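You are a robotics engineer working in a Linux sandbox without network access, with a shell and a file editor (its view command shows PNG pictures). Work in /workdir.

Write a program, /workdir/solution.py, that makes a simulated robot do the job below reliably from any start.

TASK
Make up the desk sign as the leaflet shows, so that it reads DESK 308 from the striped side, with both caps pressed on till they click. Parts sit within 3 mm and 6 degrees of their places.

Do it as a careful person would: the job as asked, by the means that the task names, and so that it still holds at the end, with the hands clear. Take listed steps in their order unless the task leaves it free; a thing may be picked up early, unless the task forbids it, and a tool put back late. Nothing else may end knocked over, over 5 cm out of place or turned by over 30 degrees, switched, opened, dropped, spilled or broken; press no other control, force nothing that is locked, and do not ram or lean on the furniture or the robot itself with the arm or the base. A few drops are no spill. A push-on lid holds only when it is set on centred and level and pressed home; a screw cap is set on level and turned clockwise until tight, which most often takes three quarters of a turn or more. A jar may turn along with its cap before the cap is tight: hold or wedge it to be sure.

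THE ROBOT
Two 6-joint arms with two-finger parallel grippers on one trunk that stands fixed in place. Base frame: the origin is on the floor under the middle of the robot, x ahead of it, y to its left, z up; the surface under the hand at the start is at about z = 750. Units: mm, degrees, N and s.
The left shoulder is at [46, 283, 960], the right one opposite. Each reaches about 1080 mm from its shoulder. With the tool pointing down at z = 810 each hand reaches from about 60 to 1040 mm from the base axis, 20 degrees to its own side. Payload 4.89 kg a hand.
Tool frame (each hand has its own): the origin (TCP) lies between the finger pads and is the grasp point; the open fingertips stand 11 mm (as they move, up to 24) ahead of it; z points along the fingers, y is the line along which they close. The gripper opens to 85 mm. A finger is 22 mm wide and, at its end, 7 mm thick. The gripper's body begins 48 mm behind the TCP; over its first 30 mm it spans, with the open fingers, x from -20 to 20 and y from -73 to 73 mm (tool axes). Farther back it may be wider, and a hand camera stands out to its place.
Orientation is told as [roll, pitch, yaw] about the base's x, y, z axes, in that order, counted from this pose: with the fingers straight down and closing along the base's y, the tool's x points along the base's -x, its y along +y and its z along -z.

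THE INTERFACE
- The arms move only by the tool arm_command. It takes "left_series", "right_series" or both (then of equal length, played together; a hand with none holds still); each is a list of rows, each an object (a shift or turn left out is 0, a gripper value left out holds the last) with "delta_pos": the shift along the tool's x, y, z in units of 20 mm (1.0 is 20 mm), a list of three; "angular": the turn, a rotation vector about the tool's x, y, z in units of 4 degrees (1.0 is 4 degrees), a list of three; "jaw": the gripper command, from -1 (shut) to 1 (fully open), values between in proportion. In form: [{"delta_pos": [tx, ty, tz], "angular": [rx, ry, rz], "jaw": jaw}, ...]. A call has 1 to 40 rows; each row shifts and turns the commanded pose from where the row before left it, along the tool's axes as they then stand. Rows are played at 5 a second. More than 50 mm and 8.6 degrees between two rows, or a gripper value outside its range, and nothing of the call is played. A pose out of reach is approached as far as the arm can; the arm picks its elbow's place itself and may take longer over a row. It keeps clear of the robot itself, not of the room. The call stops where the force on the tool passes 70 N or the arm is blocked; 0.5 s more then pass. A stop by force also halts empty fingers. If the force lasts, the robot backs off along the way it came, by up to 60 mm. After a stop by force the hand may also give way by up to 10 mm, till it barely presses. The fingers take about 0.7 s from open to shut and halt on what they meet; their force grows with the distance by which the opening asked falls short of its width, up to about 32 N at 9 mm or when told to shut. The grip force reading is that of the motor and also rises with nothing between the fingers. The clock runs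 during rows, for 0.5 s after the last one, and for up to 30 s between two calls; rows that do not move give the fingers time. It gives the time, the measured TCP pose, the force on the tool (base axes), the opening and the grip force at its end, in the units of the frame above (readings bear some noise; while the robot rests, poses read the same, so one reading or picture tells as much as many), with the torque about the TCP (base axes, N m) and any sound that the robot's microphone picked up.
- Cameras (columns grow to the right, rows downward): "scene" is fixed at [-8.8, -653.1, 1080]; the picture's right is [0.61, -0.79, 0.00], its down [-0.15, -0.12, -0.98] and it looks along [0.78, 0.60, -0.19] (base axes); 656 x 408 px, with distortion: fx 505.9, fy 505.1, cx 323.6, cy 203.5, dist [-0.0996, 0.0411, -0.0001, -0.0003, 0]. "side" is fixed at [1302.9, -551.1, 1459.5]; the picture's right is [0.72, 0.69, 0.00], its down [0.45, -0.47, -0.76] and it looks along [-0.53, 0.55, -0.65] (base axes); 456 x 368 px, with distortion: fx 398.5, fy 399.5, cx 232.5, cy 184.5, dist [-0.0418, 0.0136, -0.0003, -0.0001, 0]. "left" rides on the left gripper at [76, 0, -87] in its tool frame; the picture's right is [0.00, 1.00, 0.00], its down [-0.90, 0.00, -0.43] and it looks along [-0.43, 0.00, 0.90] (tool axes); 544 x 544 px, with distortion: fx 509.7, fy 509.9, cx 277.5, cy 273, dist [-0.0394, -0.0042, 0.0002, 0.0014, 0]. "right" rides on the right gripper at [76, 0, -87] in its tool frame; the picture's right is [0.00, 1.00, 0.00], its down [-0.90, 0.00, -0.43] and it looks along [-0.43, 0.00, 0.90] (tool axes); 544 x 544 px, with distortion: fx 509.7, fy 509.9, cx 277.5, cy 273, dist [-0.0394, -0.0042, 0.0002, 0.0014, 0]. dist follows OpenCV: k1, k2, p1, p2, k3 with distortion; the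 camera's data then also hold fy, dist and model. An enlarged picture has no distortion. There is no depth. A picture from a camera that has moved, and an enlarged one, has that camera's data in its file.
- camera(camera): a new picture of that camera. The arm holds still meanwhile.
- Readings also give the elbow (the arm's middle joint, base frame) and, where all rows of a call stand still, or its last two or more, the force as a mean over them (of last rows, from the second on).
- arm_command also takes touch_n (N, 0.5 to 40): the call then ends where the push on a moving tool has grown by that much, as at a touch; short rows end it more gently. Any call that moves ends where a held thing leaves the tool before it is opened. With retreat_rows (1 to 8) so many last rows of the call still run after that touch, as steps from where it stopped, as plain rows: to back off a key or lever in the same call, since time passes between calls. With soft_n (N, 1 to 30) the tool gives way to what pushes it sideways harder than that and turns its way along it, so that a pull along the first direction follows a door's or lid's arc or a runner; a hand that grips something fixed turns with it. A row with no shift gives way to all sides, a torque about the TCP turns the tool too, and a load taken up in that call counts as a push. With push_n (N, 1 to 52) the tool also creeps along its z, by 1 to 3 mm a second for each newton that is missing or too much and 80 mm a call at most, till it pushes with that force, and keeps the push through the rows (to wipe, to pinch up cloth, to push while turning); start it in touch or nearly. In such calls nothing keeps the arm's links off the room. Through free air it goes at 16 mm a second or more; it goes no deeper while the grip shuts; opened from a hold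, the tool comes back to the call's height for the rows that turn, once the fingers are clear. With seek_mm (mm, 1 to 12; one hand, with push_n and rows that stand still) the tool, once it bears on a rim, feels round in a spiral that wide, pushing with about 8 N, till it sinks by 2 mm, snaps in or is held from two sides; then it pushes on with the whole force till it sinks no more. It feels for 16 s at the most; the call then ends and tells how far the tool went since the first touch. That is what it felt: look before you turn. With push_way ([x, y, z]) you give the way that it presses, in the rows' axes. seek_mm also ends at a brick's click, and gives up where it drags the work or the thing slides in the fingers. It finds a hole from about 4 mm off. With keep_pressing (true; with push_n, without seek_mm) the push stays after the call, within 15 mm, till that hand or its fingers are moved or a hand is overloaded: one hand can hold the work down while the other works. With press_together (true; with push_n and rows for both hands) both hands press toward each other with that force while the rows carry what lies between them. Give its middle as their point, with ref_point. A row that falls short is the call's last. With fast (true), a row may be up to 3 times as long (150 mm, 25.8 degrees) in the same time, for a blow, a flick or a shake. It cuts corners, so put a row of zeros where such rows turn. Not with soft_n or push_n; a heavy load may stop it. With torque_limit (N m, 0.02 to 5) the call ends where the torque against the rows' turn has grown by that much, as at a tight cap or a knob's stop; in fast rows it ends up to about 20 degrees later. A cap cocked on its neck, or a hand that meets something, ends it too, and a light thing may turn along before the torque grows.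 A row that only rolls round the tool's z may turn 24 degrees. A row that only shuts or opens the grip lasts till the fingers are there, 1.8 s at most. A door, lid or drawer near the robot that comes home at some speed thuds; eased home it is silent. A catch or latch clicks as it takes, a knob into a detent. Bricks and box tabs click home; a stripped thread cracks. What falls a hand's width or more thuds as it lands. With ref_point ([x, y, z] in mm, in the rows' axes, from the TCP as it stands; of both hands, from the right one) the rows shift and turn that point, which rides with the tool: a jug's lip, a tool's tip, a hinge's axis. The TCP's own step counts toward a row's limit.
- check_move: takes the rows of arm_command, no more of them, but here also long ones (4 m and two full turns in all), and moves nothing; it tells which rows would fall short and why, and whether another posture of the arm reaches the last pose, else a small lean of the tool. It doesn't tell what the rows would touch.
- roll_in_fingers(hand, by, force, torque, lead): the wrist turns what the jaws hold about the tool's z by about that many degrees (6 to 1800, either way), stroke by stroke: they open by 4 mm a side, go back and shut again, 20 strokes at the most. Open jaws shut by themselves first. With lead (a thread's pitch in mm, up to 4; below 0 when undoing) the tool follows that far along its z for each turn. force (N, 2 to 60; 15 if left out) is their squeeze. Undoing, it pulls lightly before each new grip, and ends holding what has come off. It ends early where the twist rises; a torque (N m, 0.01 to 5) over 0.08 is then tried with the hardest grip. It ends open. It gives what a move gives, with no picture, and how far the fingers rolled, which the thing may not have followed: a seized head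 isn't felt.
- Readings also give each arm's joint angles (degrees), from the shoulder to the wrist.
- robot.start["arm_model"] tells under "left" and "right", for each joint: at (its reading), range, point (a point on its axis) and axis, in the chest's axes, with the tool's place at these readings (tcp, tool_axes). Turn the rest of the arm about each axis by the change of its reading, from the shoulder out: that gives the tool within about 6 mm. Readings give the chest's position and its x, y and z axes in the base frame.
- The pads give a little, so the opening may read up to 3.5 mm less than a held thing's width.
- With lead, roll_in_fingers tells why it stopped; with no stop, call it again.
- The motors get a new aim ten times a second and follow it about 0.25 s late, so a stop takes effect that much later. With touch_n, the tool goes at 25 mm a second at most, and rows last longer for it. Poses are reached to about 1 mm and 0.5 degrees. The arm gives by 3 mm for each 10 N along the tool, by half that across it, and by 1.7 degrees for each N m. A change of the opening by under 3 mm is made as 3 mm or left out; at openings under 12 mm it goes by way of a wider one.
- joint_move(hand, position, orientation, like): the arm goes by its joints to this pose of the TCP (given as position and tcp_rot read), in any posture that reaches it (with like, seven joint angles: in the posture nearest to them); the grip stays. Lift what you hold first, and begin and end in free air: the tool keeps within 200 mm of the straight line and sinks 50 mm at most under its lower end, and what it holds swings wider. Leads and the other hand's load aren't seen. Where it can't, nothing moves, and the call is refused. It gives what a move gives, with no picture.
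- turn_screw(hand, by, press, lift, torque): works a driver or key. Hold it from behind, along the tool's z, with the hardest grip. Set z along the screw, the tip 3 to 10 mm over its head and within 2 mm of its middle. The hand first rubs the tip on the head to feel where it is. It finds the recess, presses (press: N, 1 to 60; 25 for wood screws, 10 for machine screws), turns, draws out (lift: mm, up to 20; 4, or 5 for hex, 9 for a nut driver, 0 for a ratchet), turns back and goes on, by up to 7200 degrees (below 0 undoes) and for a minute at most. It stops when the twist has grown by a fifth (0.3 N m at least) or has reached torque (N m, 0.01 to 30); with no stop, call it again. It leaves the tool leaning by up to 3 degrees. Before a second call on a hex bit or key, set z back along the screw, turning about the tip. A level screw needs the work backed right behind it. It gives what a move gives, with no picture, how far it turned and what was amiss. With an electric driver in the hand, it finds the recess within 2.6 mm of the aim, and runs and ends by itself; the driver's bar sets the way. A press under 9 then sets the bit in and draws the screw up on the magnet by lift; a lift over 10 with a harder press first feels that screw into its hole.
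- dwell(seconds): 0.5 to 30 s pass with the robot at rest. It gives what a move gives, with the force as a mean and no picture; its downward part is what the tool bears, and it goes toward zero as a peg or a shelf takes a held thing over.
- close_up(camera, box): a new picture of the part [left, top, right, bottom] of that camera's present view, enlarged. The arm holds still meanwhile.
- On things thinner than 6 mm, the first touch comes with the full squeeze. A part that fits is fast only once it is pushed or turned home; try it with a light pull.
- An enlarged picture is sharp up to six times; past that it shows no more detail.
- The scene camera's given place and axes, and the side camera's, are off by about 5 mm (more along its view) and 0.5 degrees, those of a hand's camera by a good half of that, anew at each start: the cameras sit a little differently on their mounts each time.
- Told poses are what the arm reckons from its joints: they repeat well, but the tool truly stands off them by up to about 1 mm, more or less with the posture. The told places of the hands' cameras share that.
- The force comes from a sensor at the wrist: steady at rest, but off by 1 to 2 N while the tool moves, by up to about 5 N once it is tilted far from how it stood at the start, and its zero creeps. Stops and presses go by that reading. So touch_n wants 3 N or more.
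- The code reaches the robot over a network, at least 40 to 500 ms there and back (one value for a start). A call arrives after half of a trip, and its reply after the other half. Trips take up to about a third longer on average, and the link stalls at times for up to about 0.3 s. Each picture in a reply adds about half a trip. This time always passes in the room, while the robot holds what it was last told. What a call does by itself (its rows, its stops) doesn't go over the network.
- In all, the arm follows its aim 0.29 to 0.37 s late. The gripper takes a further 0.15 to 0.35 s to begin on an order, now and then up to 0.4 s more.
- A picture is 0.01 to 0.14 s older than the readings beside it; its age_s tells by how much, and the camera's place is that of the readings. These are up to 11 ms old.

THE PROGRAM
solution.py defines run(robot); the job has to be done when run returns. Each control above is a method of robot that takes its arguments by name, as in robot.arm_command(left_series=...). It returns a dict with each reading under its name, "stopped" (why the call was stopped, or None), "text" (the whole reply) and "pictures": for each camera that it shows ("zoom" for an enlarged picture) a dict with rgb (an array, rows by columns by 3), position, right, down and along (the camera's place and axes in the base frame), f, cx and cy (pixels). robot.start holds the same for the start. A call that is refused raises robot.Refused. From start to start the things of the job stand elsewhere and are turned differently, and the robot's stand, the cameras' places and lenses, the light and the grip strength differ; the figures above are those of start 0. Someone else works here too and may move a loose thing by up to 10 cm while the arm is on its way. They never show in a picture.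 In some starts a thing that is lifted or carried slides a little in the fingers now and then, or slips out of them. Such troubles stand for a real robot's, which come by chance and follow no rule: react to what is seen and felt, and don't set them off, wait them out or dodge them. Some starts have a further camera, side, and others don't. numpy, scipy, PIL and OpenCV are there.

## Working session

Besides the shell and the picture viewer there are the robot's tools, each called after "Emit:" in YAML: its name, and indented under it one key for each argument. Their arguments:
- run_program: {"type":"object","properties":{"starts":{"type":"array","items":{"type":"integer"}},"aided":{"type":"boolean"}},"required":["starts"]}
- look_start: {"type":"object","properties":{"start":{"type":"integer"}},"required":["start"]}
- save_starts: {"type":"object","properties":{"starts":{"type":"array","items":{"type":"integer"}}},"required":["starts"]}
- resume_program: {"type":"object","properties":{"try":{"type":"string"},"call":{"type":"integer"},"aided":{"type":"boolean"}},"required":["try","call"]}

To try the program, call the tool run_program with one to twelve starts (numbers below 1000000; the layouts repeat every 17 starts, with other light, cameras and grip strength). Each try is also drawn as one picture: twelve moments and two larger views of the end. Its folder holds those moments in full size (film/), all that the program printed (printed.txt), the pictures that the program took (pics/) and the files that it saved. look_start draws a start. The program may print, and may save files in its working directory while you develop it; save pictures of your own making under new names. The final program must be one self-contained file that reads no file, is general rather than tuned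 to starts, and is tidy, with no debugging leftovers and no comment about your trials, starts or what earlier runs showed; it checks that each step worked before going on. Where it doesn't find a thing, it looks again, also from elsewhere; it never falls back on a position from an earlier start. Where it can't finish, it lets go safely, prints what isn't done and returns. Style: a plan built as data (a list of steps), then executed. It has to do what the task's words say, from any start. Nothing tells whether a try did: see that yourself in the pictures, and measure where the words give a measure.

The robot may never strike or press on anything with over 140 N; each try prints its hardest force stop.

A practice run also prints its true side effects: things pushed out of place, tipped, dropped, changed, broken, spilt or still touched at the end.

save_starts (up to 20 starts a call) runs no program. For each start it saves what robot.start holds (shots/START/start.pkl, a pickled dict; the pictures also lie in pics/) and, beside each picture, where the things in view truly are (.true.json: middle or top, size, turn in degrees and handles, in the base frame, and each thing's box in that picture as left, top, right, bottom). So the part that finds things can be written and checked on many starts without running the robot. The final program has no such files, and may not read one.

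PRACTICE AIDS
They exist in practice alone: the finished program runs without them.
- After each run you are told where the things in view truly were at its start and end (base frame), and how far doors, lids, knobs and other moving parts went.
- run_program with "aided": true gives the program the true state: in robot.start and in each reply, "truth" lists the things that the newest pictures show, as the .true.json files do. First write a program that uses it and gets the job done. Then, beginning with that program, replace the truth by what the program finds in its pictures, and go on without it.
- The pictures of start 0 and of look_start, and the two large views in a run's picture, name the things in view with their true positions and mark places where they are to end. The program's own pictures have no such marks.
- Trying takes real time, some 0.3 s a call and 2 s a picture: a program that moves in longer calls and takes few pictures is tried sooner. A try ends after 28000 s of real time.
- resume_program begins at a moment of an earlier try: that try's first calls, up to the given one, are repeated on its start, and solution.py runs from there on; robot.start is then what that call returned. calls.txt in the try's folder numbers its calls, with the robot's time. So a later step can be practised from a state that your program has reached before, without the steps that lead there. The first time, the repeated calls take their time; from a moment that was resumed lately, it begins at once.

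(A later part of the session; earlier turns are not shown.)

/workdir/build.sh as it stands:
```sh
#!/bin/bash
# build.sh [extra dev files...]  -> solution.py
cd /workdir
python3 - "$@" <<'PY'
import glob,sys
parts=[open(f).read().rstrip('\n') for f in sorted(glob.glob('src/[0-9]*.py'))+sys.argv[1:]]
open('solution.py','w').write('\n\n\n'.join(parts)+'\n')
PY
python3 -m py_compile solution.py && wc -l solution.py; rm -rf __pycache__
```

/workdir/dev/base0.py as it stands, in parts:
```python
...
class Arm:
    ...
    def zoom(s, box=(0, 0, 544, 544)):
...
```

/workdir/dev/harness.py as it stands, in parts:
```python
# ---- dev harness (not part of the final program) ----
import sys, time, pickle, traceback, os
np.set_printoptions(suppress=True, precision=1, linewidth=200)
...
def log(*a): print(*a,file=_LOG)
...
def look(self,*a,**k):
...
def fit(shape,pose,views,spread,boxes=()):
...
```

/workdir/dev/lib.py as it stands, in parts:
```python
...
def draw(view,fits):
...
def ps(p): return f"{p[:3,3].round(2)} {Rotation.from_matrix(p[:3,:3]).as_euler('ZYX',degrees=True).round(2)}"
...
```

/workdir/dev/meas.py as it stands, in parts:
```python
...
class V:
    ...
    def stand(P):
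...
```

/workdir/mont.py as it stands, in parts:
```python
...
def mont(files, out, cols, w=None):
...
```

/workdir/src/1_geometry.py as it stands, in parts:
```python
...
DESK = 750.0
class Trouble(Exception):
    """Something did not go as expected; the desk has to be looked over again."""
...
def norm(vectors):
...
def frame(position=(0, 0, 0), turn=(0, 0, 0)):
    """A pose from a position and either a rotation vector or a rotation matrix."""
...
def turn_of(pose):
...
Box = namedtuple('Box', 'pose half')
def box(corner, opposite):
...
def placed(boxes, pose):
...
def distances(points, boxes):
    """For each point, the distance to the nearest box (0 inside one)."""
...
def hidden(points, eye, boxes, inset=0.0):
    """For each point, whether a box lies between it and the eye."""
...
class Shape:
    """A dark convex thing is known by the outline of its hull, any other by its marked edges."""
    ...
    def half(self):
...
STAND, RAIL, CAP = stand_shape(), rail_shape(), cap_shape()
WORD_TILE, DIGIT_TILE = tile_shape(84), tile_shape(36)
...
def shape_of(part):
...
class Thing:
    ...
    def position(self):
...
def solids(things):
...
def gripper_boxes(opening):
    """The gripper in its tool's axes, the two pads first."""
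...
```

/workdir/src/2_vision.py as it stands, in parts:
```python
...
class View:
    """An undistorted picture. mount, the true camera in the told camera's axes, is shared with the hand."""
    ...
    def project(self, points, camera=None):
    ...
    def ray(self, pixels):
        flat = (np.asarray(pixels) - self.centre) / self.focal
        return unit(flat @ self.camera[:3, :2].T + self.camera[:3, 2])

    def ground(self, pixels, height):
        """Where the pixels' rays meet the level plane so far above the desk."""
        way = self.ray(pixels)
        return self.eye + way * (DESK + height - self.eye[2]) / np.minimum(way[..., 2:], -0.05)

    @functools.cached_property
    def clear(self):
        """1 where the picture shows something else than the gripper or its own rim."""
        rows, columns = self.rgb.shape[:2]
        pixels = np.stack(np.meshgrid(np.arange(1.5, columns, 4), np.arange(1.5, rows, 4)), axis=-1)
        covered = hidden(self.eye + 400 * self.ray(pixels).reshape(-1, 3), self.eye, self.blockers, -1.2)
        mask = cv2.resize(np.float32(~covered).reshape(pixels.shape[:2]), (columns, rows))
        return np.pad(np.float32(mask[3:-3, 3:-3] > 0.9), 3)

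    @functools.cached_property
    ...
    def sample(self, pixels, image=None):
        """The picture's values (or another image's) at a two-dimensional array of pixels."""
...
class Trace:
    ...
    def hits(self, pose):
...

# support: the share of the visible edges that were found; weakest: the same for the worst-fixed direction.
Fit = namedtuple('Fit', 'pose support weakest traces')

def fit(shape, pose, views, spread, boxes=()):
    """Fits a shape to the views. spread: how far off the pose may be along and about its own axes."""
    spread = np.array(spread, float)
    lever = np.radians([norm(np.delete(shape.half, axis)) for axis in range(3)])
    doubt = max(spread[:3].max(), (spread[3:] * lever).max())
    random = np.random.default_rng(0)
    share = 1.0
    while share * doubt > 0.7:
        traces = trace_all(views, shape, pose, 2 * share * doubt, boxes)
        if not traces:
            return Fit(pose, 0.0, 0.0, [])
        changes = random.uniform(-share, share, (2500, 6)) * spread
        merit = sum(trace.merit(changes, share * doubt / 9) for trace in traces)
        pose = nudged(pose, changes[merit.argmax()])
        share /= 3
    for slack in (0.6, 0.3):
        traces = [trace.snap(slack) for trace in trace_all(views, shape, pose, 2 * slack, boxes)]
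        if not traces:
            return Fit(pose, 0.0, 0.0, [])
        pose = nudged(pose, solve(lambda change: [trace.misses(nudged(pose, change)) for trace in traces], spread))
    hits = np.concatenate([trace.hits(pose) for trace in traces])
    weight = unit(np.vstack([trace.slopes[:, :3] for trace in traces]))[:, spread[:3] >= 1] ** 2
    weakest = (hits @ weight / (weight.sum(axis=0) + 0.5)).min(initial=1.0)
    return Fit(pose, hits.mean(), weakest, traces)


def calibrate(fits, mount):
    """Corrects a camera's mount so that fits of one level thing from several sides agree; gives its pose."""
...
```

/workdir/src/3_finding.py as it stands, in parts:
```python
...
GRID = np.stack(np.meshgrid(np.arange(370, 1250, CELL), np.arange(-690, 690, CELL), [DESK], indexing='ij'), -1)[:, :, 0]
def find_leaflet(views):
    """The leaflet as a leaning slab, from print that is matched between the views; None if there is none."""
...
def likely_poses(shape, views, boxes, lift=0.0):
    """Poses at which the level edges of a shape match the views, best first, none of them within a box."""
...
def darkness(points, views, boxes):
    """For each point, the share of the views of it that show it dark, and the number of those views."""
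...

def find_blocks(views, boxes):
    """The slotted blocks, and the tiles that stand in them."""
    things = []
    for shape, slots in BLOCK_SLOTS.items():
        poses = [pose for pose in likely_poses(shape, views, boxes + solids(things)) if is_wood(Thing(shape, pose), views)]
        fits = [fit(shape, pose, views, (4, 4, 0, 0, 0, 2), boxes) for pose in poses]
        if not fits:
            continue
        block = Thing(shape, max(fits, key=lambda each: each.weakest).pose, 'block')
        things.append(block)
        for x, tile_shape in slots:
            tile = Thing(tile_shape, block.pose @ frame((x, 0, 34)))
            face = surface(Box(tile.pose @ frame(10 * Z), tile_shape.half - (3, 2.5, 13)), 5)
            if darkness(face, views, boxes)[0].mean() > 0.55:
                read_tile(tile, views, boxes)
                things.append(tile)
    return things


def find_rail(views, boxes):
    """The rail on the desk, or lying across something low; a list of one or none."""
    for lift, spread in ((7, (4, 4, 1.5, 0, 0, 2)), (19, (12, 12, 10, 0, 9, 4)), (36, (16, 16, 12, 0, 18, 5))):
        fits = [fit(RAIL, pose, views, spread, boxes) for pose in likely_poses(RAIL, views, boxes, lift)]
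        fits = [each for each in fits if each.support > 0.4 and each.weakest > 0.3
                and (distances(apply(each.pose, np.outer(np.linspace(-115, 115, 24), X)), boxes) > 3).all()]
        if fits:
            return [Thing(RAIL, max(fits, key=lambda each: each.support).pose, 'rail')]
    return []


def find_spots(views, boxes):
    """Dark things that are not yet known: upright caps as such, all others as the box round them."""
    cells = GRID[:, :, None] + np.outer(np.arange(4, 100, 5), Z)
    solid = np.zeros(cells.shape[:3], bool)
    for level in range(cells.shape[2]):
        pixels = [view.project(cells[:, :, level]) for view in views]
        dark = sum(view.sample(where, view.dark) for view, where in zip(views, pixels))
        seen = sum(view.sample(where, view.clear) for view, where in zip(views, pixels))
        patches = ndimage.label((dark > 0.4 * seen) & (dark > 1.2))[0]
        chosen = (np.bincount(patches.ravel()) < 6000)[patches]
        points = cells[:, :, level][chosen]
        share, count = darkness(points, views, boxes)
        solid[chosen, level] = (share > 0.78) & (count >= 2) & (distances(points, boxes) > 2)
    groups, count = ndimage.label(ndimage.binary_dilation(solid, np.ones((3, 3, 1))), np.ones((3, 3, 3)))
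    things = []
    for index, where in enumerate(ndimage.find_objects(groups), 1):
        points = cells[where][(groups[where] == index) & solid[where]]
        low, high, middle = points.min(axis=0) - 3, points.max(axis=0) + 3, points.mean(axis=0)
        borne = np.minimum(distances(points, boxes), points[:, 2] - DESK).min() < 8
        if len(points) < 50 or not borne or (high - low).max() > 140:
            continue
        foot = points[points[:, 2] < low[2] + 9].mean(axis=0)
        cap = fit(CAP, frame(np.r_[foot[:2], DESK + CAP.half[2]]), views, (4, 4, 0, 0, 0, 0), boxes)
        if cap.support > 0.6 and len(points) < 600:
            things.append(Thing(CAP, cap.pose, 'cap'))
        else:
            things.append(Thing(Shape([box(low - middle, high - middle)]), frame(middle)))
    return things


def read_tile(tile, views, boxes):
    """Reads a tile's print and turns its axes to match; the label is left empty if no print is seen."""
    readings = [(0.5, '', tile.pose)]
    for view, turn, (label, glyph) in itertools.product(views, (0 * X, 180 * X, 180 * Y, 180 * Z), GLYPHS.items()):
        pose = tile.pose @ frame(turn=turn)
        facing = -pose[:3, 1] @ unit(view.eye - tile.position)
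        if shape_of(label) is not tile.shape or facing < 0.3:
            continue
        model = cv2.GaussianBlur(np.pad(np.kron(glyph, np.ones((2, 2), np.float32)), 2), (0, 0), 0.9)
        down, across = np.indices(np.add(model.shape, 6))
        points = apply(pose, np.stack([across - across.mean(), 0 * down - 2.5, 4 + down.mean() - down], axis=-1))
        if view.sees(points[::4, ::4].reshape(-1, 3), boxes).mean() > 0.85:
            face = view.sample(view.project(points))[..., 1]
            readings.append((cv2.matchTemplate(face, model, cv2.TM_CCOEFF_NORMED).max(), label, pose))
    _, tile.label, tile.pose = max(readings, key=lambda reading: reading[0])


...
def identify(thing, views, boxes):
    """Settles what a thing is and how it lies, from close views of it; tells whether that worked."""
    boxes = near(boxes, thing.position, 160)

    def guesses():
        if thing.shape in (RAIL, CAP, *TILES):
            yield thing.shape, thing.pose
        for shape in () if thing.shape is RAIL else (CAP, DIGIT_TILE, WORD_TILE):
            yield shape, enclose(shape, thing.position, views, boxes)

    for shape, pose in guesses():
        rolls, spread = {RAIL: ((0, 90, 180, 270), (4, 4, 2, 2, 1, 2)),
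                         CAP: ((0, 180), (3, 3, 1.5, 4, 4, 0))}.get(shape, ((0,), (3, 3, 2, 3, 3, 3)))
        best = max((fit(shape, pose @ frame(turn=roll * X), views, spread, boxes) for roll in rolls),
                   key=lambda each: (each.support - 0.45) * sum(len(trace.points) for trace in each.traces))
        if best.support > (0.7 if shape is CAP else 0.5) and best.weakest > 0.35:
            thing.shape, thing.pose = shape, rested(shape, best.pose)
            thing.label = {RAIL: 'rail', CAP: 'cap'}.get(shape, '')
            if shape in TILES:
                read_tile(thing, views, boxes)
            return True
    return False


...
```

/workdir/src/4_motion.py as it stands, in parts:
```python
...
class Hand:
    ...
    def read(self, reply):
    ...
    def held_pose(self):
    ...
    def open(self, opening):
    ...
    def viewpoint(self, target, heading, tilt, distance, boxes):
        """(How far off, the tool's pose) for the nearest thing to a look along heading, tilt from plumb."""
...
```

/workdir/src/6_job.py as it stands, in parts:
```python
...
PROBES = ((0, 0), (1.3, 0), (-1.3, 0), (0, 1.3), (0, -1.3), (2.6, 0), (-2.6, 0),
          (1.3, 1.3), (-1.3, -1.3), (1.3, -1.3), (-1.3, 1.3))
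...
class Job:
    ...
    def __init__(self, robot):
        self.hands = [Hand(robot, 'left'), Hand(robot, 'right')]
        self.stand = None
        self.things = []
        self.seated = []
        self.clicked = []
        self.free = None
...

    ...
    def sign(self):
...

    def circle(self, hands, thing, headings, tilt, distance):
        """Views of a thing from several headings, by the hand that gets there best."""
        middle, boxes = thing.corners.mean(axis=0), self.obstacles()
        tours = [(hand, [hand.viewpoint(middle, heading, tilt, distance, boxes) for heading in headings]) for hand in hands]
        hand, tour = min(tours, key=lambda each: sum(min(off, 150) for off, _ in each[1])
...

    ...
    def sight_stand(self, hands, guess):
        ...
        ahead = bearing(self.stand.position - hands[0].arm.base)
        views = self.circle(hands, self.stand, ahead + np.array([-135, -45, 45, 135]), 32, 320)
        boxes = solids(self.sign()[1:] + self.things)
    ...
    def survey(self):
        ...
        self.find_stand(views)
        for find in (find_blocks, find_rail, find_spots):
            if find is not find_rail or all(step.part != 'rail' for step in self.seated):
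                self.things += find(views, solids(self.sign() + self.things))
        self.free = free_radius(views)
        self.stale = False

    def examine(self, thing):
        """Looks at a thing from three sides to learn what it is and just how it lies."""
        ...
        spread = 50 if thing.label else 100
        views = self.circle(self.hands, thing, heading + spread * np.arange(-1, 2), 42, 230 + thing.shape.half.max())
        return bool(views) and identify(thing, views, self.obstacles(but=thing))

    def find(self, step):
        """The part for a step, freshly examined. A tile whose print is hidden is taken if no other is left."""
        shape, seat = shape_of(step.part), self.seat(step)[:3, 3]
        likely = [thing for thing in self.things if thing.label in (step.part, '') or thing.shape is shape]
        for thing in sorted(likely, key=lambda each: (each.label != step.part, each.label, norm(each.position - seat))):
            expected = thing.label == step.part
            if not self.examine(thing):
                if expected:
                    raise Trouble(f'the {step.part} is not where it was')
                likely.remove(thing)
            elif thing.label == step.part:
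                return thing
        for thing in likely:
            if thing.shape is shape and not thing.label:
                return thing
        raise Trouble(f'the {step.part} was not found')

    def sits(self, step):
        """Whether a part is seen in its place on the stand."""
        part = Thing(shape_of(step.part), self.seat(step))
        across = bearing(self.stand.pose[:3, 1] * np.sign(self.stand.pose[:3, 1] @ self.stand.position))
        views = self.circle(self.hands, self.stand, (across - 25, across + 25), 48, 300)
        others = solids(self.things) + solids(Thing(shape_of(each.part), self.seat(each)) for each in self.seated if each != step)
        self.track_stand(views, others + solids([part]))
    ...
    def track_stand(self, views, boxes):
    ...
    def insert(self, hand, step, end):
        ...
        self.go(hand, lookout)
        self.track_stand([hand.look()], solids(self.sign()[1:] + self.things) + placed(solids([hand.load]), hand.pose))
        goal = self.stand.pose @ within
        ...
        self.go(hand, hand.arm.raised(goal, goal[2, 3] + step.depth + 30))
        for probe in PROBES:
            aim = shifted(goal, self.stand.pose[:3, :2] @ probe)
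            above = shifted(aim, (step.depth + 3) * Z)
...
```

```bash
cd /workdir; grep -v '^    #\|TRUE' runs/016_start17/log.txt | head -52 | cut -c1-190; echo; grep -v '^    #\|TRUE' runs/016_start18/log.txt | sed -n '/<< survey/,/NOTE/p' | head -24 | cut -c1-190; ls runs/016_start17/pics | head -5; grep -m3 PIC runs/016_start17/log.txt
```

```text
>> unload
<< unload  cpu 0.0
>> survey
   fit0 STAND [29] [661.   11.2 749.3][-130.3    0.     0. ] d [-0.3 -1.5 -0.7] [ 0.   0.  -0.3] sup 0.95 0.89 n 508
   fit1 STAND [31] [660.4  10.2 749.2][-130.3    0.     0. ] d [ 0.9 -1.4 -0.8] [ 0.   0.  -0.3] sup 0.96 0.94 n 500
   fit2 STAND [33] [661.5   9.8 749.5][-130.3    0.     0. ] d [ 0.4 -0.2 -0.5] [ 0.   0.  -0.3] sup 0.93 0.89 n 516
   fit3 STAND [35] [661.8  10.7 749.1][-130.3    0.     0. ] d [-0.4 -0.6 -0.9] [ 0.   0.  -0.3] sup 0.91 0.89 n 485
   fit4 STAND [38] [661.3  11.3 750. ][-130.8    0.     0. ] d [-0.7 -0.5 -0. ] [ 0.   0.  -0.5] sup 0.95 0.95 n 510
   fit5 STAND [40] [660.4  10.1 750.3][-130.7    0.     0. ] d [ 0.7 -0.4  0.3] [ 0.   0.  -0.5] sup 0.95 0.91 n 501
   fit6 STAND [42] [661.2   9.1 749.6][-130.8    0.     0. ] d [ 1.   0.9 -0.4] [ 0.   0.  -0.5] sup 0.92 0.82 n 506
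   fit7 STAND [44] [662.   10.2 749.8][-130.8    0.     0. ] d [-0.3  0.7 -0.2] [ 0.   0.  -0.5] sup 0.92 0.85 n 488
   fit8 BLOCK [3, 5, 7, 9] [ 945.6 -288.5  750. ][78.4  0.   0. ] d [-0.1 -1.7  0. ] [0.  0.  0.4] sup 0.83 0.78 n 1040
   fit9 BLOCK [3, 5, 7, 9] [850.  203.6 750. ][74.1  0.   0. ] d [-1.   1.8  0. ] [0.  0.  0.1] sup 0.65 0.66 n 879
   fit10 BLOCK [3, 5, 7, 9] [850.  203.6 750. ][74.1  0.   0. ] d [1.5 0.4 0. ] [0.  0.  0.1] sup 0.65 0.66 n 879
   fit11 RAIL [3, 5, 7, 9] [ 704.8 -308.6  758. ][66.3  0.   0. ] d [-0.2 -1.   1. ] [0.  0.  0.3] sup 0.63 0.58 n 1004
   fit12 RAIL [3, 5, 7, 9] [1070.  -217.8  755.5][90.4  0.   0. ] d [ 4.1  4.1 -1.5] [0.  0.  2.4] sup 0.28 0.20 n 1384
   fit13 RAIL [3, 5, 7, 9] [1068.1 -482.6  758. ][90.  0.  0.] d [-0.4  3.9  1. ] [ 0.  0. -2.] sup 0.25 0.14 n 844
   fit14 RAIL [3, 5, 7, 9] [1066.8 -317.   759.5][89.8  0.   0. ] d [-5.   3.2  2.5] [ 0.   0.  -0.2] sup 0.26 0.11 n 1242
   fit15 RAIL [3, 5, 7, 9] [1066.9 -301.   759.6][89.8  0.   0. ] d [-5.   3.1  2.6] [ 0.   0.  -0.2] sup 0.24 0.08 n 1347
   fit16 CAP [3, 5, 7, 9] [828.5 151.2 757.8][0. 0. 0.] d [0. 0. 0.] [0. 0. 0.] sup 0.00 0.00 n 0
   fit17 CAP [3, 5, 7, 9] [ 821.7 -116.4  757.8][0. 0. 0.] d [ 0.2 -0.4  0. ] [0. 0. 0.] sup 0.92 0.89 n 312
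   fit18 CAP [3, 5, 7, 9] [835.1 226.  757.8][0. 0. 0.] d [ 5.6 -5.6  0. ] [0. 0. 0.] sup 0.32 0.26 n 149
   fit19 CAP [3, 5, 7, 9] [844.2 206.7 757.8][0. 0. 0.] d [0. 0. 0.] [0. 0. 0.] sup 0.00 0.00 n 0
   fit20 CAP [3, 5, 7, 9] [848.8   0.2 757.8][0. 0. 0.] d [-0.1 -0.   0. ] [0. 0. 0.] sup 0.82 0.77 n 420
   fit21 CAP [3, 5, 7, 9] [859.  257.3 757.8][0. 0. 0.] d [0. 0. 0.] [0. 0. 0.] sup 0.00 0.00 n 0
   fit22 CAP [3, 5, 7, 9] [ 938.2 -287.   757.8][0. 0. 0.] d [0. 0. 0.] [0. 0. 0.] sup 0.00 0.00 n 0
   fit23 CAP [3, 5, 7, 9] [ 923.4 -360.4  757.8][0. 0. 0.] d [0. 0. 0.] [0. 0. 0.] sup 0.00 0.00 n 0
   fit24 CAP [3, 5, 7, 9] [ 953.  -215.5  757.8][0. 0. 0.] d [0. 0. 0.] [0. 0. 0.] sup 0.00 0.00 n 0
   fit25 CAP [3, 5, 7, 9] [995.  117.6 757.8][0. 0. 0.] d [0. 0. 0.] [0. 0. 0.] sup 0.00 0.00 n 0
   fit26 CAP [3, 5, 7, 9] [995.4 232.  757.8][0. 0. 0.] d [0. 0. 0.] [0. 0. 0.] sup 0.00 0.00 n 0
<< survey  cpu 20.1
   thing < leaflet [1049.4  245.7  883. ][-92.   0. -25.]> [228.2  78.  151. ]
   thing < block [ 945.6 -288.5  750. ][78.4  0.   0. ]> [105.  24.   9.]
   thing <DIGIT 3 [ 930.5 -362.   784. ][-101.6    0.     0. ]> [18.   2.5 28. ]
   thing <WORD DESK [ 945.6 -288.5  784. ][-101.6    0.     0. ]> [42.   2.5 28. ]
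   thing <DIGIT 6 [ 960.7 -215.   784. ][-101.6    0.     0. ]> [18.   2.5 28. ]
   thing < block [850.  203.6 750. ][74.1  0.   0. ]> [85. 24.  9.]
   thing <DIGIT 0 [835.  150.7 784. ][-105.9    0.     0. ]> [18.   2.5 28. ]
   thing <DIGIT 5 [850.  203.6 784. ][-105.9    0.     0. ]> [18.   2.5 28. ]
   thing <DIGIT 8 [865.1 256.5 784. ][-105.9    0.     0. ]> [18.   2.5 28. ]
   thing <RAIL rail [ 704.8 -308.6  758. ][66.3  0.   0. ]> [118.   8.   7.]
   thing <  [821.9 148.8 811.5][0. 0. 0.]> [18.  20.  35.5]
   thing <CAP cap [ 821.7 -116.4  757.8][0. 0. 0.]> [7.8 7.8 7.8]
   thing <  [831.  241.3 766.7][0. 0. 0.]> [21.  62.  10.5]
   thing <  [839.1 205.3 805.5][0. 0. 0.]> [22. 20. 38.]
   thing <CAP cap [848.8   0.2 757.8][0. 0. 0.]> [7.8 7.8 7.8]
   thing <  [854.5 257.  804.9][0. 0. 0.]> [16. 18. 33.]
   thing <  [ 923.  -286.8  811.8][0. 0. 0.]> [45.  43.  40.5]
   thing <  [ 915.8 -359.1  804.9][0. 0. 0.]> [22.  18.  35.5]
   thing <  [ 944.6 -216.4  805. ][0. 0. 0.]> [25.  19.  35.5]
   thing <  [982.8 116.7 829.3][0. 0. 0.]> [41. 69. 28.]
   thing <  [989.7 268.  828.5][0. 0. 0.]> [46.  66.  30.5]

<< survey  cpu 19.1
   thing < leaflet [1032.4  143.   883. ][-84.   0. -25.]> [230.9  78.  151. ]
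   thing < block [ 891.1 -411.   750. ][76.3  0.   0. ]> [105.  24.   9.]
   thing <DIGIT 3 [ 873.3 -483.9  784. ][-103.7    0.     0. ]> [18.   2.5 28. ]
   thing <WORD DESK [ 891.1 -411.   784. ][-103.7    0.     0. ]> [42.   2.5 28. ]
   thing <DIGIT 6 [ 908.9 -338.2  784. ][-103.7    0.     0. ]> [18.   2.5 28. ]
   thing < block [654.  162.7 750. ][64.1  0.   0. ]> [85. 24.  9.]
   thing <DIGIT 0 [630.  113.3 784. ][-115.9    0.     0. ]> [18.   2.5 28. ]
   thing <DIGIT 5 [654.  162.7 784. ][-115.9    0.     0. ]> [18.   2.5 28. ]
   thing <DIGIT 8 [678.1 212.2 784. ][-115.9    0.     0. ]> [18.   2.5 28. ]
   thing <RAIL rail [795.9   7.4 757.7][60.5  0.   0. ]> [118.   8.   7.]
   thing <  [636.7 193.3 770.8][0. 0. 0.]> [33.  56.  15.5]
   thing <  [621.3 112.1 800.8][0. 0. 0.]> [15. 17. 38.]
   thing <  [643.5 167.1 808.3][0. 0. 0.]> [18.  16.  40.5]
   thing <  [666.4 212.9 807. ][0. 0. 0.]> [16. 17. 38.]
   thing <CAP cap [ 777.6 -194.2  757.8][0. 0. 0.]> [7.8 7.8 7.8]
   thing <CAP cap [ 843.5 -197.5  757.8][0. 0. 0.]> [7.8 7.8 7.8]
   thing <  [ 858.3 -478.7  813.2][0. 0. 0.]> [22. 20. 38.]
   thing <  [ 873.9 -412.7  812.7][0. 0. 0.]> [28. 43. 38.]
   thing <  [ 893.3 -338.4  808.8][0. 0. 0.]> [25. 21. 38.]
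   thing <  [971.1 158.9 827.6][0. 0. 0.]> [46. 66. 33.]
   thing <  [982.6   8.9 823. ][0. 0. 0.]> [45.  69.  30.5]
   mount [-0.8 -2.  -2.4] [ 0.3 -0.1 -0. ]
   mount [ 0.9 -1.2  0.6] [ 0.1 -0.1 -0.1]
000_left.json
000_left.png
000_right.json
000_right.png
000_scene.json
    #3 PIC left f496
    #5 PIC left f496
    #7 PIC left f496
```

```bash
cd /workdir && grep -v '^    #\|TRUE' runs/016_start18/log.txt | sed -n '/>> advance/,/NOTE/p' | head -9 | cut -c1-190; grep -v '^    #\|TRUE' runs/016_start17/log.txt | sed -n '/>> advance/,/NOTE/p' | head -9 | cut -c1-190; ls runs/016_start17/pics | sed -n 9,14p
cat >> dev/lib.py <<'EOF'
SH={'STAND':STAND,'RAIL':RAIL,'CAP':CAP,'WORD':WORD_TILE,'DIGIT':DIGIT_TILE}
class Run:
    def __init__(s,name):
        s.dir=sorted(glob.glob(f'/workdir/runs/*{name}'))[-1]; s.d=pickle.load(open(s.dir+'/dump.pkl','rb'))
        fs=sorted(glob.glob(s.dir+'/pics/*zoom.png'),key=lambda f:int(os.path.basename(f).split('_')[0])); s.meta={v['n']:(v,f) for v,f in zip(s.d['views'],fs)}; s.M=s.d['mounts']
    def view(s,n):
        v,f=s.meta[n]; w=View({**v['pic'],'rgb':cv2.imread(f)[...,::-1]},s.M[v['side']],placed(gripper_boxes(v['opening']),v['pose'])); w.n=n; w.side=v['side']; w.tool=v['pose']; w.load=v['load']; return w
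    def args(s,i):
        n,p,vs,sp,b=s.d['fits'][i]; return SH[n],p,[s.view(k) for k in vs],sp,[Box(*x) for x in b]
EOF
cat > dev/showfit.py <<'EOF'
from lib import *
ims=[]
for a in sys.argv[1:]:
    r,ii=a.split(':'); r=Run(r)
    for i in ii.split(','):
        if i[0]=='p': ims.append(draw(r.view(int(i[1:])),[])); continue
        A=r.args(int(i)); f=fit(*A); print(ps(f.pose),round(f.support,2),round(f.weakest,2),[round(t.hits(f.pose).mean(),2) for t in f.traces])
        ims+=[draw(v,[f]) for v in A[2]]
mont(ims,'/workdir/pics/m1.png',min(len(ims),3 if len(ims) in (3,5,6,9) else 4),440)
EOF
```

```text
>> advance the DESK tile in its slot
>> examine <WORD DESK [ 891.1 -411.   784. ][-103.7    0.     0. ]>
   fit29 WORD [46, 48, 50] [ 891.1 -411.   784. ][-103.7    0.     0. ] d [0. 0. 0.] [0. 0. 0.] sup 0.00 0.00 n 0
   fit30 CAP [46, 48, 50] [ 888.8 -414.2  783.1][-179.7  -32.2  -28.8] d [0. 0. 0.] [0. 0. 0.] sup 0.00 0.00 n 0
   fit31 CAP [46, 48, 50] [ 888.8 -414.2  783.1][-179.7  -32.2  151.2] d [0. 0. 0.] [0. 0. 0.] sup 0.00 0.00 n 0
   fit32 DIGIT [46, 48, 50] [ 883.7 -399.9  788.8][ 142.    37.2 -116.8] d [0. 0. 0.] [0. 0. 0.] sup 0.00 0.00 n 0
   fit33 WORD [46, 48, 50] [ 870.3 -417.7  812.4][118.7 -14.8 175.5] d [ 0.8  1.9 -1.7] [ 2.  -3.3 -1.5] sup 0.33 0.24 n 9
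<< examine False <WORD DESK [ 891.1 -411.   784. ][-103.7    0.     0. ]> cpu 2.9
NOTE TROUBLE in advance the DESK is not where it was
>> advance the DESK tile in its slot
>> examine <WORD DESK [ 945.6 -288.5  784. ][-101.6    0.     0. ]>
   fit27 WORD [46, 48, 50] [ 945.6 -288.5  784. ][-101.6    0.     0. ] d [0. 0. 0.] [0. 0. 0.] sup 0.00 0.00 n 0
   fit28 CAP [46, 48, 50] [ 943.3 -291.6  783.1][-179.7  -32.2  -28.8] d [0. 0. 0.] [0. 0. 0.] sup 0.00 0.00 n 0
   fit29 CAP [46, 48, 50] [ 943.3 -291.6  783.1][-179.7  -32.2  151.2] d [0. 0. 0.] [0. 0. 0.] sup 0.00 0.00 n 0
   fit30 DIGIT [46, 48, 50] [ 945.  -265.3  793.2][56.2 10.  99.3] d [-0.3  0.4  0.1] [-2.   1.  -0.7] sup 0.21 0.10 n 14
   fit31 WORD [46, 48, 50] [ 973.2 -277.2  795.3][-152.3   24.9   62.7] d [ 1.2 -1.9  1.7] [ 0.5 -2.8 -0.1] sup 0.83 0.44 n 23
<< examine True <WORD  [ 973.2 -277.2  795.3][-152.3   24.9   62.7]> cpu 3.0
>> examine <  [821.9 148.8 811.5][0. 0. 0.]>
004_zoom.json
004_zoom.png
006_zoom.json
006_zoom.png
009_zoom.json
009_zoom.png
```

```bash
cd /workdir && python3 - <<'EOF'
p='src/2_vision.py'; s=open(p).read()
old=s[s.index("    @functools.cached_property\n    def clear"):s.index("    @functools.cached_property\n    def dark")]
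new='''    def beside(self, boxes, margin):
        """1 where the picture shows none of the boxes."""
        rows, columns = self.rgb.shape[:2]
        pixels = np.stack(np.meshgrid(np.arange(1.5, columns, 4), np.arange(1.5, rows, 4)), axis=-1)
        covered = hidden(self.eye + 2000 * self.ray(pixels).reshape(-1, 3), self.eye, boxes, -margin)
        return np.float32(cv2.resize(np.float32(covered).reshape(pixels.shape[:2]), (columns, rows)) < 0.1)

    @functools.cached_property
    def clear(self):
        """1 where the picture shows something else than the gripper or its own rim."""
        return np.pad(self.beside(self.blockers, 1.2)[3:-3, 3:-3], 3)

'''
s=s.replace(old,new); open(p,'w').write(s)
p='src/3_finding.py'; s=open(p).read()
old=s[s.index("def find_spots"):s.index("def read_tile")]
new='''def find_spots(views, known):
    """Dark things besides the known ones: upright caps as such, all others without a label, largest first."""
    boxes = solids(known)
    dark_boxes = solids(thing for thing in known if thing.shape.edges is None)
    strange = [cv2.morphologyEx(view.dark * view.beside(dark_boxes, 2), cv2.MORPH_OPEN, np.ones((5, 5))) for view in views]
    cells = GRID[:, :, None] + np.outer(np.arange(4, 100, 5), Z)
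    solid = np.zeros(cells.shape[:3], bool)
    for level in range(cells.shape[2]):
        votes = sum(view.sample(view.project(cells[::2, ::2, level]), mask) for view, mask in zip(views, strange))
        patches = ndimage.label(cv2.resize(votes, GRID.shape[1::-1]) > 1.4)[0]
        chosen = (np.bincount(patches.ravel()) < 6000)[patches]
        share, count = darkness(cells[chosen, level], views, boxes)
        solid[chosen, level] = (share > 0.78) & (count >= 2) & (distances(cells[chosen, level], boxes) > 2)
    groups = ndimage.label(ndimage.binary_dilation(solid, np.ones((3, 3, 1))), np.ones((3, 3, 3)))[0][solid]
    cells, things = cells[solid], []
    for points in sorted((cells[groups == index] for index in set(groups)), key=len, reverse=True):
        low, high, middle = points.min(axis=0) - 3, points.max(axis=0) + 3, points.mean(axis=0)
        borne = np.minimum(distances(points, boxes), points[:, 2] - DESK).min() < 8
        if len(points) < 50 or not borne or (high - low).max() > 140:
            continue
        foot = points[points[:, 2] < low[2] + 9].mean(axis=0)
        cap = fit(CAP, frame(np.r_[foot[:2], DESK + CAP.half[2]]), views, (4, 4, 0, 0, 0, 0), boxes)
        if cap.support > 0.6 and len(points) < 600:
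            things.append(Thing(CAP, cap.pose, 'cap'))
        else:
            things.append(Thing(Shape([box(low - middle, high - middle)]), frame(middle), 'spot'))
    return things


'''
s=s.replace(old,new)
s=s.replace("all others without a label, largest first","all others as spots, largest first")
s=s.replace('''def find_blocks(views, boxes):
    """The slotted blocks, and the tiles that stand in them."""
    things = []''','''def find_blocks(views, known):
    """The slotted blocks, and the tiles that stand in them."""
    boxes, things = solids(known), []''')
s=s.replace('''def find_rail(views, boxes):
    """The rail on the desk, or lying across something low; a list of one or none."""
''','''def find_rail(views, known):
    """The rail on the desk, or lying across something low; a list of one or none."""
    if any(thing.shape is RAIL for thing in known):
        return []
    boxes = solids(known)
''')
s=s.replace('''                   key=lambda each: (each.support - 0.45) * sum(len(trace.points) for trace in each.traces))
        if best.support > (0.7 if shape is CAP else 0.5) and best.weakest > 0.35:''','''                   key=lambda each: (each.support - 0.45) * each.samples)
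        if best.support > (0.7 if shape is CAP else 0.5) and best.weakest > 0.35 and best.samples > 22 * len(views):''')
open(p,'w').write(s)
p='src/2_vision.py'; s=open(p).read()
s=s.replace('''# support: the share of the visible edges that were found; weakest: the same for the worst-fixed direction.
Fit = namedtuple('Fit', 'pose support weakest traces')''','''# support: the share of the visible edge samples that were found; weakest: the same for the worst-fixed direction.
Fit = namedtuple('Fit', 'pose support weakest samples traces', defaults=(0.0, 0.0, 0, ()))''').replace("Fit(pose, 0.0, 0.0, [])","Fit(pose)").replace("Fit(pose, hits.mean(), weakest, traces)","Fit(pose, hits.mean(), weakest, len(hits), traces)")
open(p,'w').write(s)
EOF
cat > dev/t7.py <<'EOF'
from lib import *
import time
for name in ('016_start17','016_start18','016_start21'):
    r=Run(name); ns=sorted(r.meta); vs=[r.view(n) for n in ns[:12]]
    leaf=find_leaflet(vs); S=Thing(STAND,fit(STAND,likely_poses(STAND,vs,[])[0],vs,(4,4,0,0,0,2)).pose)
    K=[leaf,S]; print(ps(leaf.pose),leaf.shape.half)
    for f in (find_blocks,find_rail,find_spots):
        t=time.time(); N=f(vs,K); K+=N; print(f.__name__,round(time.time()-t,1),[(t.label,t.position.round()) for t in N] if f is find_spots else '')
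    for side,cal in (('left',ns[12:16]),('right',ns[16:20])):
        M=r.M[side]; print(side,M[:3,3],turn_of(M))
        fs=[fit(STAND,S.pose,[v],(6,6,6,0,0,2),solids([k for k in K if k is not S and k.label!='spot'])) for v in [r.view(n) for n in cal]+[v for v in vs if v.side==side]]
        for f in fs: print('   ',ps(f.pose),round(f.support,2),round(f.weakest,2),f.samples)
        P=calibrate([f for f in fs if f.support>.55 and f.weakest>.45 and f.samples>200],M); print(' ->',ps(P),M[:3,3],turn_of(M))
EOF
cd dev; python3 t7.py | grep -v ' 0$'
```

```text
[1049.85  246.35  883.  ] [-92.   0. -25.] [227.92  78.   151.  ]
find_blocks 2.5 
find_rail 1.7 
find_spots 7.4 [('spot', array([1104., -117.,  758.])), ('spot', array([1086., -261.,  757.])), ('spot', array([831., 241., 767.])), ('cap', array([ 822., -116.,  758.])), ('cap', array([849.,   0., 758.])), ('spot', array([1086., -186.,  757.]))]
left [ 1.05  0.14 -0.71] [-0.03 -0.05 -0.04]
    [661.28  10.42 750.03] [-130.28    0.      0.  ] 0.95 0.88 508
    [661.09  10.46 750.05] [-130.28    0.      0.  ] 0.96 0.94 500
    [661.3   10.54 750.26] [-130.25    0.      0.  ] 0.95 0.9 516
    [661.07  10.35 749.96] [-130.25    0.      0.  ] 0.91 0.88 485
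    [661.82   9.51 748.2 ] [-130.19    0.      0.  ] 0.94 0.77 200
    [665.27   8.1  742.65] [-131.72    0.      0.  ] 0.77 0.63 62
    [662.41  10.95 750.05] [-130.26    0.      0.  ] 0.95 0.92 502
    [663.27   9.39 747.78] [-130.19    0.      0.  ] 0.92 0.9 163
 -> [661.21  10.43 749.98] [-130.64    0.      0.  ] [ 1.94  0.65 -0.76] [ 0.06 -0.21  0.3 ]
right [0.27 0.23 0.68] [-0.09  0.    0.  ]
    [661.36  10.27 749.87] [-130.78    0.      0.  ] 0.96 0.95 510
    [661.43  10.26 750.17] [-130.77    0.      0.  ] 0.95 0.9 501
    [661.13  10.06 749.49] [-130.76    0.      0.  ] 0.92 0.82 506
    [660.96  10.08 749.73] [-130.81    0.      0.  ] 0.92 0.85 488
    [661.03   8.12 751.77] [-130.72    0.      0.  ] 0.95 0.65 42
    [662.86   9.9  749.41] [-130.8    0.     0. ] 0.86 0.81 482
    [664.77  13.99 748.62] [-131.    0.    0.] 0.97 0.55 38
 -> [661.33  10.15 749.99] [-130.41    0.      0.  ] [-0.6   0.61  0.61] [-0.02  0.16 -0.31]
[1028.71  141.14  883.  ] [-86.   0. -25.] [229.96  78.   151.  ]
find_blocks 2.3 
find_rail 1.6 
find_spots 5.4 [('cap', array([ 778., -194.,  758.])), ('cap', array([ 843., -197.,  758.])), ('spot', array([1036., -273.,  756.]))]
left [-0.81 -1.95 -2.36] [ 0.29 -0.05 -0.01]
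    [ 527.11 -290.58  749.78] [-67.31   0.     0.  ] 0.92 0.91 486
    [ 527.24 -290.53  750.19] [-67.25   0.     0.  ] 0.9 0.84 506
    [ 527.18 -290.67  750.08] [-67.28   0.     0.  ] 0.89 0.82 504
    [ 527.11 -290.61  749.73] [-67.3   0.    0. ] 0.84 0.79 502
 -> [ 527.19 -290.64  749.98] [-67.29   0.     0.  ] [-0.9  -1.66 -2.37] [ 0.34 -0.04 -0.  ]
right [ 0.92 -1.23  0.62] [ 0.08 -0.06 -0.1 ]
    [ 526.92 -290.6   749.72] [-67.75   0.     0.  ] 0.87 0.82 490
    [ 526.51 -290.48  749.97] [-67.89   0.     0.  ] 0.89 0.75 514
    [ 526.73 -290.    750.1 ] [-67.82   0.     0.  ] 0.82 0.8 505
    [ 526.84 -290.43  750.47] [-67.79   0.     0.  ] 0.91 0.83 506
    [ 527.61 -289.3   749.85] [-67.84   0.     0.  ] 0.9 0.87 483
    [ 525.94 -289.83  748.79] [-67.8   0.    0. ] 0.92 0.91 454
 -> [ 526.72 -290.37  749.99] [-67.43   0.     0.  ] [ 0.78 -1.08  0.65] [ 0.11 -0.02 -0.48]
[1072.73  291.23  883.  ] [-92.   0. -25.] [231.36  78.   151.  ]
find_blocks 2.2 
find_rail 1.6 
find_spots 6.2 [('spot', array([1089.,  -17.,  761.])), ('cap', array([ 728., -133.,  758.])), ('spot', array([ 799., -342.,  761.])), ('spot', array([1091., -492.,  759.])), ('spot', array([872., -43., 762.])), ('spot', array([825.,  85., 761.])), ('spot', array([ 890., -324.,  764.])), ('spot', array([1086., -429.,  756.])), ('spot', array([1087., -119.,  754.]))]
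left [ 0.17 -3.67  1.55] [-0.01 -0.14 -0.1 ]
    [891.05  23.1  750.16] [109.75   0.     0.  ] 0.92 0.91 501
    [891.19  22.95 749.44] [109.79   0.     0.  ] 0.94 0.93 493
    [891.41  22.93 749.4 ] [109.78   0.     0.  ] 0.93 0.88 480
    [891.07  22.98 750.18] [109.81   0.     0.  ] 0.89 0.86 502
    [891.52  22.6  749.83] [109.8   0.    0. ] 0.94 0.91 502
    [897.99  20.   744.67] [111.21   0.     0.  ] 0.93 0.89 73
    [892.1   22.48 748.41] [109.69   0.     0.  ] 0.85 0.83 486
    [891.54  22.6  748.9 ] [109.81   0.     0.  ] 0.88 0.87 498
 -> [891.13  23.   749.81] [109.77   0.     0.  ] [-0.11 -4.09  1.68] [-0.07 -0.09 -0.07]
right [-0.86  0.17 -3.89] [-0.03 -0.02  0.06]
    [890.74  23.15 750.33] [110.28   0.     0.  ] 0.87 0.86 523
    [890.98  23.22 749.55] [110.3   0.    0. ] 0.89 0.84 490
    [890.92  23.16 749.67] [110.3   0.    0. ] 0.85 0.76 507
    [890.82  23.09 750.02] [110.3   0.    0. ] 0.86 0.78 523
    [890.68  23.98 750.13] [110.32   0.     0.  ] 0.86 0.75 354
    [889.37  24.16 751.81] [110.37   0.     0.  ] 0.92 0.92 293
    [890.13  22.92 750.16] [110.64   0.     0.  ] 0.85 0.82 419
 -> [890.82  23.13 749.89] [110.14   0.     0.  ] [-0.13  0.6  -3.75] [ 0.05 -0.14  0.2 ]
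```

```bash
cd /workdir && python3 - <<'EOF'
p='src/3_finding.py'; s=open(p).read()
s=s.replace("if cap.support > 0.6 and len(points) < 600:","if cap.support > 0.4 and (high - low).max() < 45:")
open(p,'w').write(s)
p='src/6_job.py'; s=open(p).read()
s=s.replace('''        self.things = []
        self.seated''','''        self.things = []
        self.spots = []
        self.seated''')
s=s.replace('''        for find in (find_blocks, find_rail, find_spots):
            if find is not find_rail or all(step.part != 'rail' for step in self.seated):
                self.things += find(views, solids(self.sign() + self.things))
''','''        for find in (find_blocks, find_rail, find_spots):
            self.things += find(views, self.sign() + self.things)
        self.spots = [thing for thing in self.things if thing.label == 'spot']
        self.things = [thing for thing in self.things if thing.label != 'spot']
''')
old=s[s.index("    def find(self, step):"):s.index("    def sits")]
new='''    def find(self, step):
        """The part for a step, freshly examined. A tile whose print is hidden is taken if no other is left."""
        shape, seat = shape_of(step.part), self.seat(step)[:3, 3]
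        named = [thing for thing in self.things if thing.label == step.part]
        blank = [thing for thing in self.things if thing.shape is shape and not thing.label]
        others = [thing for thing in self.things if thing.shape is shape and thing not in named + blank]
        named.sort(key=lambda thing: norm(thing.position - seat))
        self.spots.sort(key=lambda spot: abs(np.log(spot.shape.half[:2].max() / shape.half.max())))
        for thing in named + blank + self.spots + others:
            spot = thing in self.spots
            if spot:
                self.spots.remove(thing)
            if not self.examine(thing):
                if not spot:
                    raise Trouble(f'the {thing.label} is not where it was')
                continue
            if spot:
                self.things.append(thing)
            if thing.shape is shape and thing.label in (step.part, ''):
                return thing
        raise Trouble(f'the {step.part} was not found')

'''
s=s.replace(old,new)
s=s.replace('''    def circle(self, hands, thing, headings, tilt, distance):
        """Views of a thing from several headings, by the hand that gets there best."""''','''    def circle(self, hands, thing, angles, distance):
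        """Views of a thing at several (heading, tilt), by the hand that gets there best."""''')
s=s.replace("[hand.viewpoint(middle, heading, tilt, distance, boxes) for heading in headings]","[hand.viewpoint(middle, *angle, distance, boxes) for angle in angles]")
s=s.replace("views = self.circle(hands, self.stand, ahead + np.array([-135, -45, 45, 135]), 32, 320)",
"angles = [(ahead + turn, tilt) for turn, tilt in ((-135, 28), (-70, 52), (-30, 26), (30, 52), (70, 26), (135, 40))]\n        views = self.circle(hands, self.stand, angles[1:4] if hands[-1].calibrated else angles, 300)")
s=s.replace("views = self.circle(self.hands, thing, heading + spread * np.arange(-1, 2), 42, 230 + thing.shape.half.max())",
"views = self.circle(self.hands, thing, [(heading + turn, 42) for turn in (-spread, 0, spread)], 230 + thing.shape.half.max())")
s=s.replace("self.circle(self.hands, self.stand, (across - 25, across + 25), 48, 300)","self.circle(self.hands, self.stand, ((across - 25, 48), (across + 25, 48)), 300)")
s=s.replace('''        self.track_stand([hand.look()], solids''','''        view = hand.look()
        fit(hand.load.shape, hand.held_pose(), [view], (0, 1, 3, 0, 1, 1) if step.part == 'rail' else (2, 1, 0, 0, 0, 1))
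        self.track_stand([view], solids''')
s=s.replace('''        for probe in PROBES:
''','''        view = hand.look()
        fit(hand.load.shape, hand.held_pose(), [view], (0, 1, 3, 0, 1, 1) if step.part == 'rail' else (2, 1, 0, 0, 0, 1))
        fit(STAND, self.stand.pose, [view], (2, 2, 0, 0, 0, 1), solids(self.sign()[1:] + self.things) + placed(solids([hand.load]), hand.pose))
        for probe in PROBES:
''')
open(p,'w').write(s)
p='dev/harness.py'; s=open(p).read()
s=s.replace("import sys, time","import warnings; warnings.filterwarnings('ignore',message='Gimbal')\nimport sys, time")
open(p,'w').write(s)
EOF
sed -i 's/^TRIES = .*/TRIES = 3/' src/6_job.py; ./build.sh dev/harness.py
```

```text
1499 solution.py
```

Emit:
run_program:
  starts: [17,18,21,24]
  aided: true

```text
start 17: the program ran to its end; ended at 1006 s after 498 calls; force stops 0; side effects: none; picture: runs/017_start17/film.png
truly, at the start (base frame, mm): sign stand middle [661.0, 11.0, 795.0], turned -131.0 degrees; word tile middle [944.0, -287.0, 784.0], turned -101.0 degrees; number three tile middle [930.0, -361.0, 784.0], turned -101.0 degrees; number zero tile middle [834.0, 150.0, 784.0], turned -106.0 degrees; number eight tile middle [865.0, 256.0, 784.0], turned -106.0 degrees; top rail middle [705.0, -308.0, 757.0], turned 66.0 degrees; post cap middle [847.0, 1.0, 758.0], turned -76.0 degrees; post cap middle [820.0, -116.0, 758.0], turned -11.0 degrees; number five tile middle [849.0, 203.0, 784.0], turned -106.0 degrees; slotted block middle [849.0, 203.0, 759.0], turned -106.0 degrees
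truly, at the end (base frame, mm): sign stand middle [661.0, 11.0, 795.0], turned -131.0 degrees; word tile middle [698.0, 55.0, 794.0], turned -131.0 degrees; number three tile middle [658.0, 7.0, 794.0], turned -130.0 degrees; number zero tile middle [632.0, -23.0, 794.0], turned -130.0 degrees; number eight tile middle [608.0, -51.0, 794.0], turned -131.0 degrees; top rail middle [661.0, 10.0, 825.0], turned 49.0 degrees; post cap middle [733.0, 94.0, 841.0], turned -56.0 degrees; post cap middle [589.0, -73.0, 840.0], turned 8.0 degrees
the left cap pressed on: the fingers did not close on the cap
the left cap pressed on: the fingers did not close on the cap
the right cap pressed on: the left arm fell short
the right cap pressed on: the left arm fell short
Not done: the right cap pressed on

start 18: the program ran to its end; ended at 560 s after 312 calls; force stops 0; side effects: none; picture: runs/017_start18/film.png
truly, at the start (base frame, mm): sign stand middle [527.0, -291.0, 795.0], turned -68.0 degrees; word tile middle [891.0, -411.0, 784.0], turned -104.0 degrees; number three tile middle [873.0, -484.0, 784.0], turned -104.0 degrees; number zero tile middle [630.0, 113.0, 784.0], turned -116.0 degrees; number eight tile middle [678.0, 212.0, 784.0], turned -116.0 degrees; top rail middle [795.0, 7.0, 757.0], turned -120.0 degrees; post cap middle [777.0, -195.0, 758.0], turned 0.0 degrees; post cap middle [843.0, -198.0, 758.0], turned 122.0 degrees; number five tile middle [654.0, 163.0, 784.0], turned -116.0 degrees; slotted block middle [654.0, 163.0, 759.0], turned -116.0 degrees
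truly, at the end (base frame, mm): sign stand middle [527.0, -291.0, 795.0], turned -68.0 degrees; word tile middle [505.0, -237.0, 794.0], turned -68.0 degrees; number three tile middle [529.0, -1.0, 778.0], turned 30.0 degrees; number zero tile middle [630.0, 113.0, 784.0], turned -116.0 degrees; number eight tile middle [678.0, 212.0, 784.0], turned -116.0 degrees; top rail middle [795.0, 7.0, 757.0], turned -120.0 degrees; post cap middle [777.0, -195.0, 758.0], turned 0.0 degrees; post cap middle [843.0, -198.0, 758.0], turned 122.0 degrees
the 3 tile in its slot: the 3 does not go in
the 3 tile in its slot: the 3 was not found
the 3 tile in its slot: the 3 was not found
Not done: the 3 tile in its slot, the 0 tile in its slot, the 8 tile in its slot, the top rail on the posts, the left cap pressed on, the right cap pressed on

start 21: the program ran to its end; ended at 626 s after 358 calls; force stops 0; side effects: none; picture: runs/017_start21/film.png
truly, at the start (base frame, mm): sign stand middle [891.0, 24.0, 795.0], turned 110.0 degrees; word tile middle [932.0, -282.0, 784.0], turned -107.0 degrees; number three tile middle [910.0, -354.0, 784.0], turned -107.0 degrees; number zero tile middle [893.0, 222.0, 784.0], turned -77.0 degrees; number eight tile middle [869.0, 330.0, 784.0], turned -77.0 degrees; top rail middle [688.0, 16.0, 757.0], turned -111.0 degrees; post cap middle [800.0, -342.0, 758.0], turned -28.0 degrees; post cap middle [728.0, -132.0, 758.0], turned 118.0 degrees; slotted block middle [932.0, -282.0, 759.0], turned -107.0 degrees; number six tile middle [954.0, -211.0, 784.0], turned -107.0 degrees
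truly, at the end (base frame, mm): sign stand middle [891.0, 24.0, 795.0], turned 110.0 degrees; word tile middle [911.0, -31.0, 794.0], turned 110.0 degrees; number three tile middle [889.0, 28.0, 794.0], turned 110.0 degrees; number zero tile middle [876.0, 65.0, 794.0], turned 110.0 degrees; number eight tile middle [863.0, 101.0, 794.0], turned 110.0 degrees; top rail middle [891.0, 23.0, 825.0], turned -70.0 degrees; post cap middle [800.0, -342.0, 758.0], turned -28.0 degrees; post cap middle [728.0, -132.0, 758.0], turned 118.0 degrees
the top rail on the posts: the rail is not in its place
the top rail on the posts: the stand was not found
the top rail on the posts: the stand was not found
Not done: the top rail on the posts, the left cap pressed on, the right cap pressed on

start 24: the program ran to its end; ended at 777 s after 400 calls; force stops 0; side effects: none; picture: runs/017_start24/film.png
truly, at the start (base frame, mm): sign stand middle [885.0, -78.0, 795.0], turned -168.0 degrees; word tile middle [869.0, -293.0, 784.0], turned -68.0 degrees; number three tile middle [896.0, -363.0, 784.0], turned -68.0 degrees; number zero tile middle [793.0, 260.0, 784.0], turned -122.0 degrees; number eight tile middle [851.0, 354.0, 784.0], turned -122.0 degrees; top rail middle [582.0, -18.0, 757.0], turned 102.0 degrees; post cap middle [713.0, -285.0, 758.0], turned -15.0 degrees; post cap middle [704.0, 61.0, 758.0], turned -28.0 degrees; number five tile middle [822.0, 307.0, 784.0], turned -122.0 degrees; slotted block middle [822.0, 307.0, 759.0], turned -122.0 degrees
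truly, at the end (base frame, mm): sign stand middle [885.0, -78.0, 795.0], turned -168.0 degrees; word tile middle [942.0, -65.0, 794.0], turned -168.0 degrees; number three tile middle [881.0, -78.0, 794.0], turned -168.0 degrees; number zero tile middle [843.0, -86.0, 794.0], turned -168.0 degrees; number eight tile middle [804.0, -94.0, 794.0], turned -168.0 degrees; top rail middle [885.0, -77.0, 825.0], turned 12.0 degrees; post cap middle [713.0, -285.0, 758.0], turned -15.0 degrees; post cap middle [993.0, -55.0, 840.0], turned -49.0 degrees
the DESK tile in its slot: the  is not where it was
the left cap pressed on: the right arm fell short
the left cap pressed on: the right arm fell short
Not done: the left cap pressed on, the right cap pressed on
```

```bash
cd /workdir; tail -n 20 runs/017_*/notes.txt
```

```text
==> runs/017_start17/notes.txt <==
574s TROUBLE in pick the fingers did not close on the cap
688s TROUBLE in pick the fingers did not close on the cap
906s TROUBLE in press the left arm fell short
1000s TROUBLE in press the left arm fell short
END 1005.6s undone 1

==> runs/017_start18/notes.txt <==
258s TROUBLE in insert the 3 does not go in
271s set_down
398s TROUBLE in advance the 3 was not found
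556s TROUBLE in advance the 3 was not found
END 560.0s undone 6

==> runs/017_start21/notes.txt <==
137s set_down
240s set_down
472s TROUBLE in advance the rail is not in its place
546s TROUBLE in survey the stand was not found
621s TROUBLE in survey the stand was not found
END 626.3s undone 3

==> runs/017_start24/notes.txt <==
126s TROUBLE in advance the  is not where it was
668s TROUBLE in press the right arm fell short
770s TROUBLE in press the right arm fell short
END 777.4s undone 2
```

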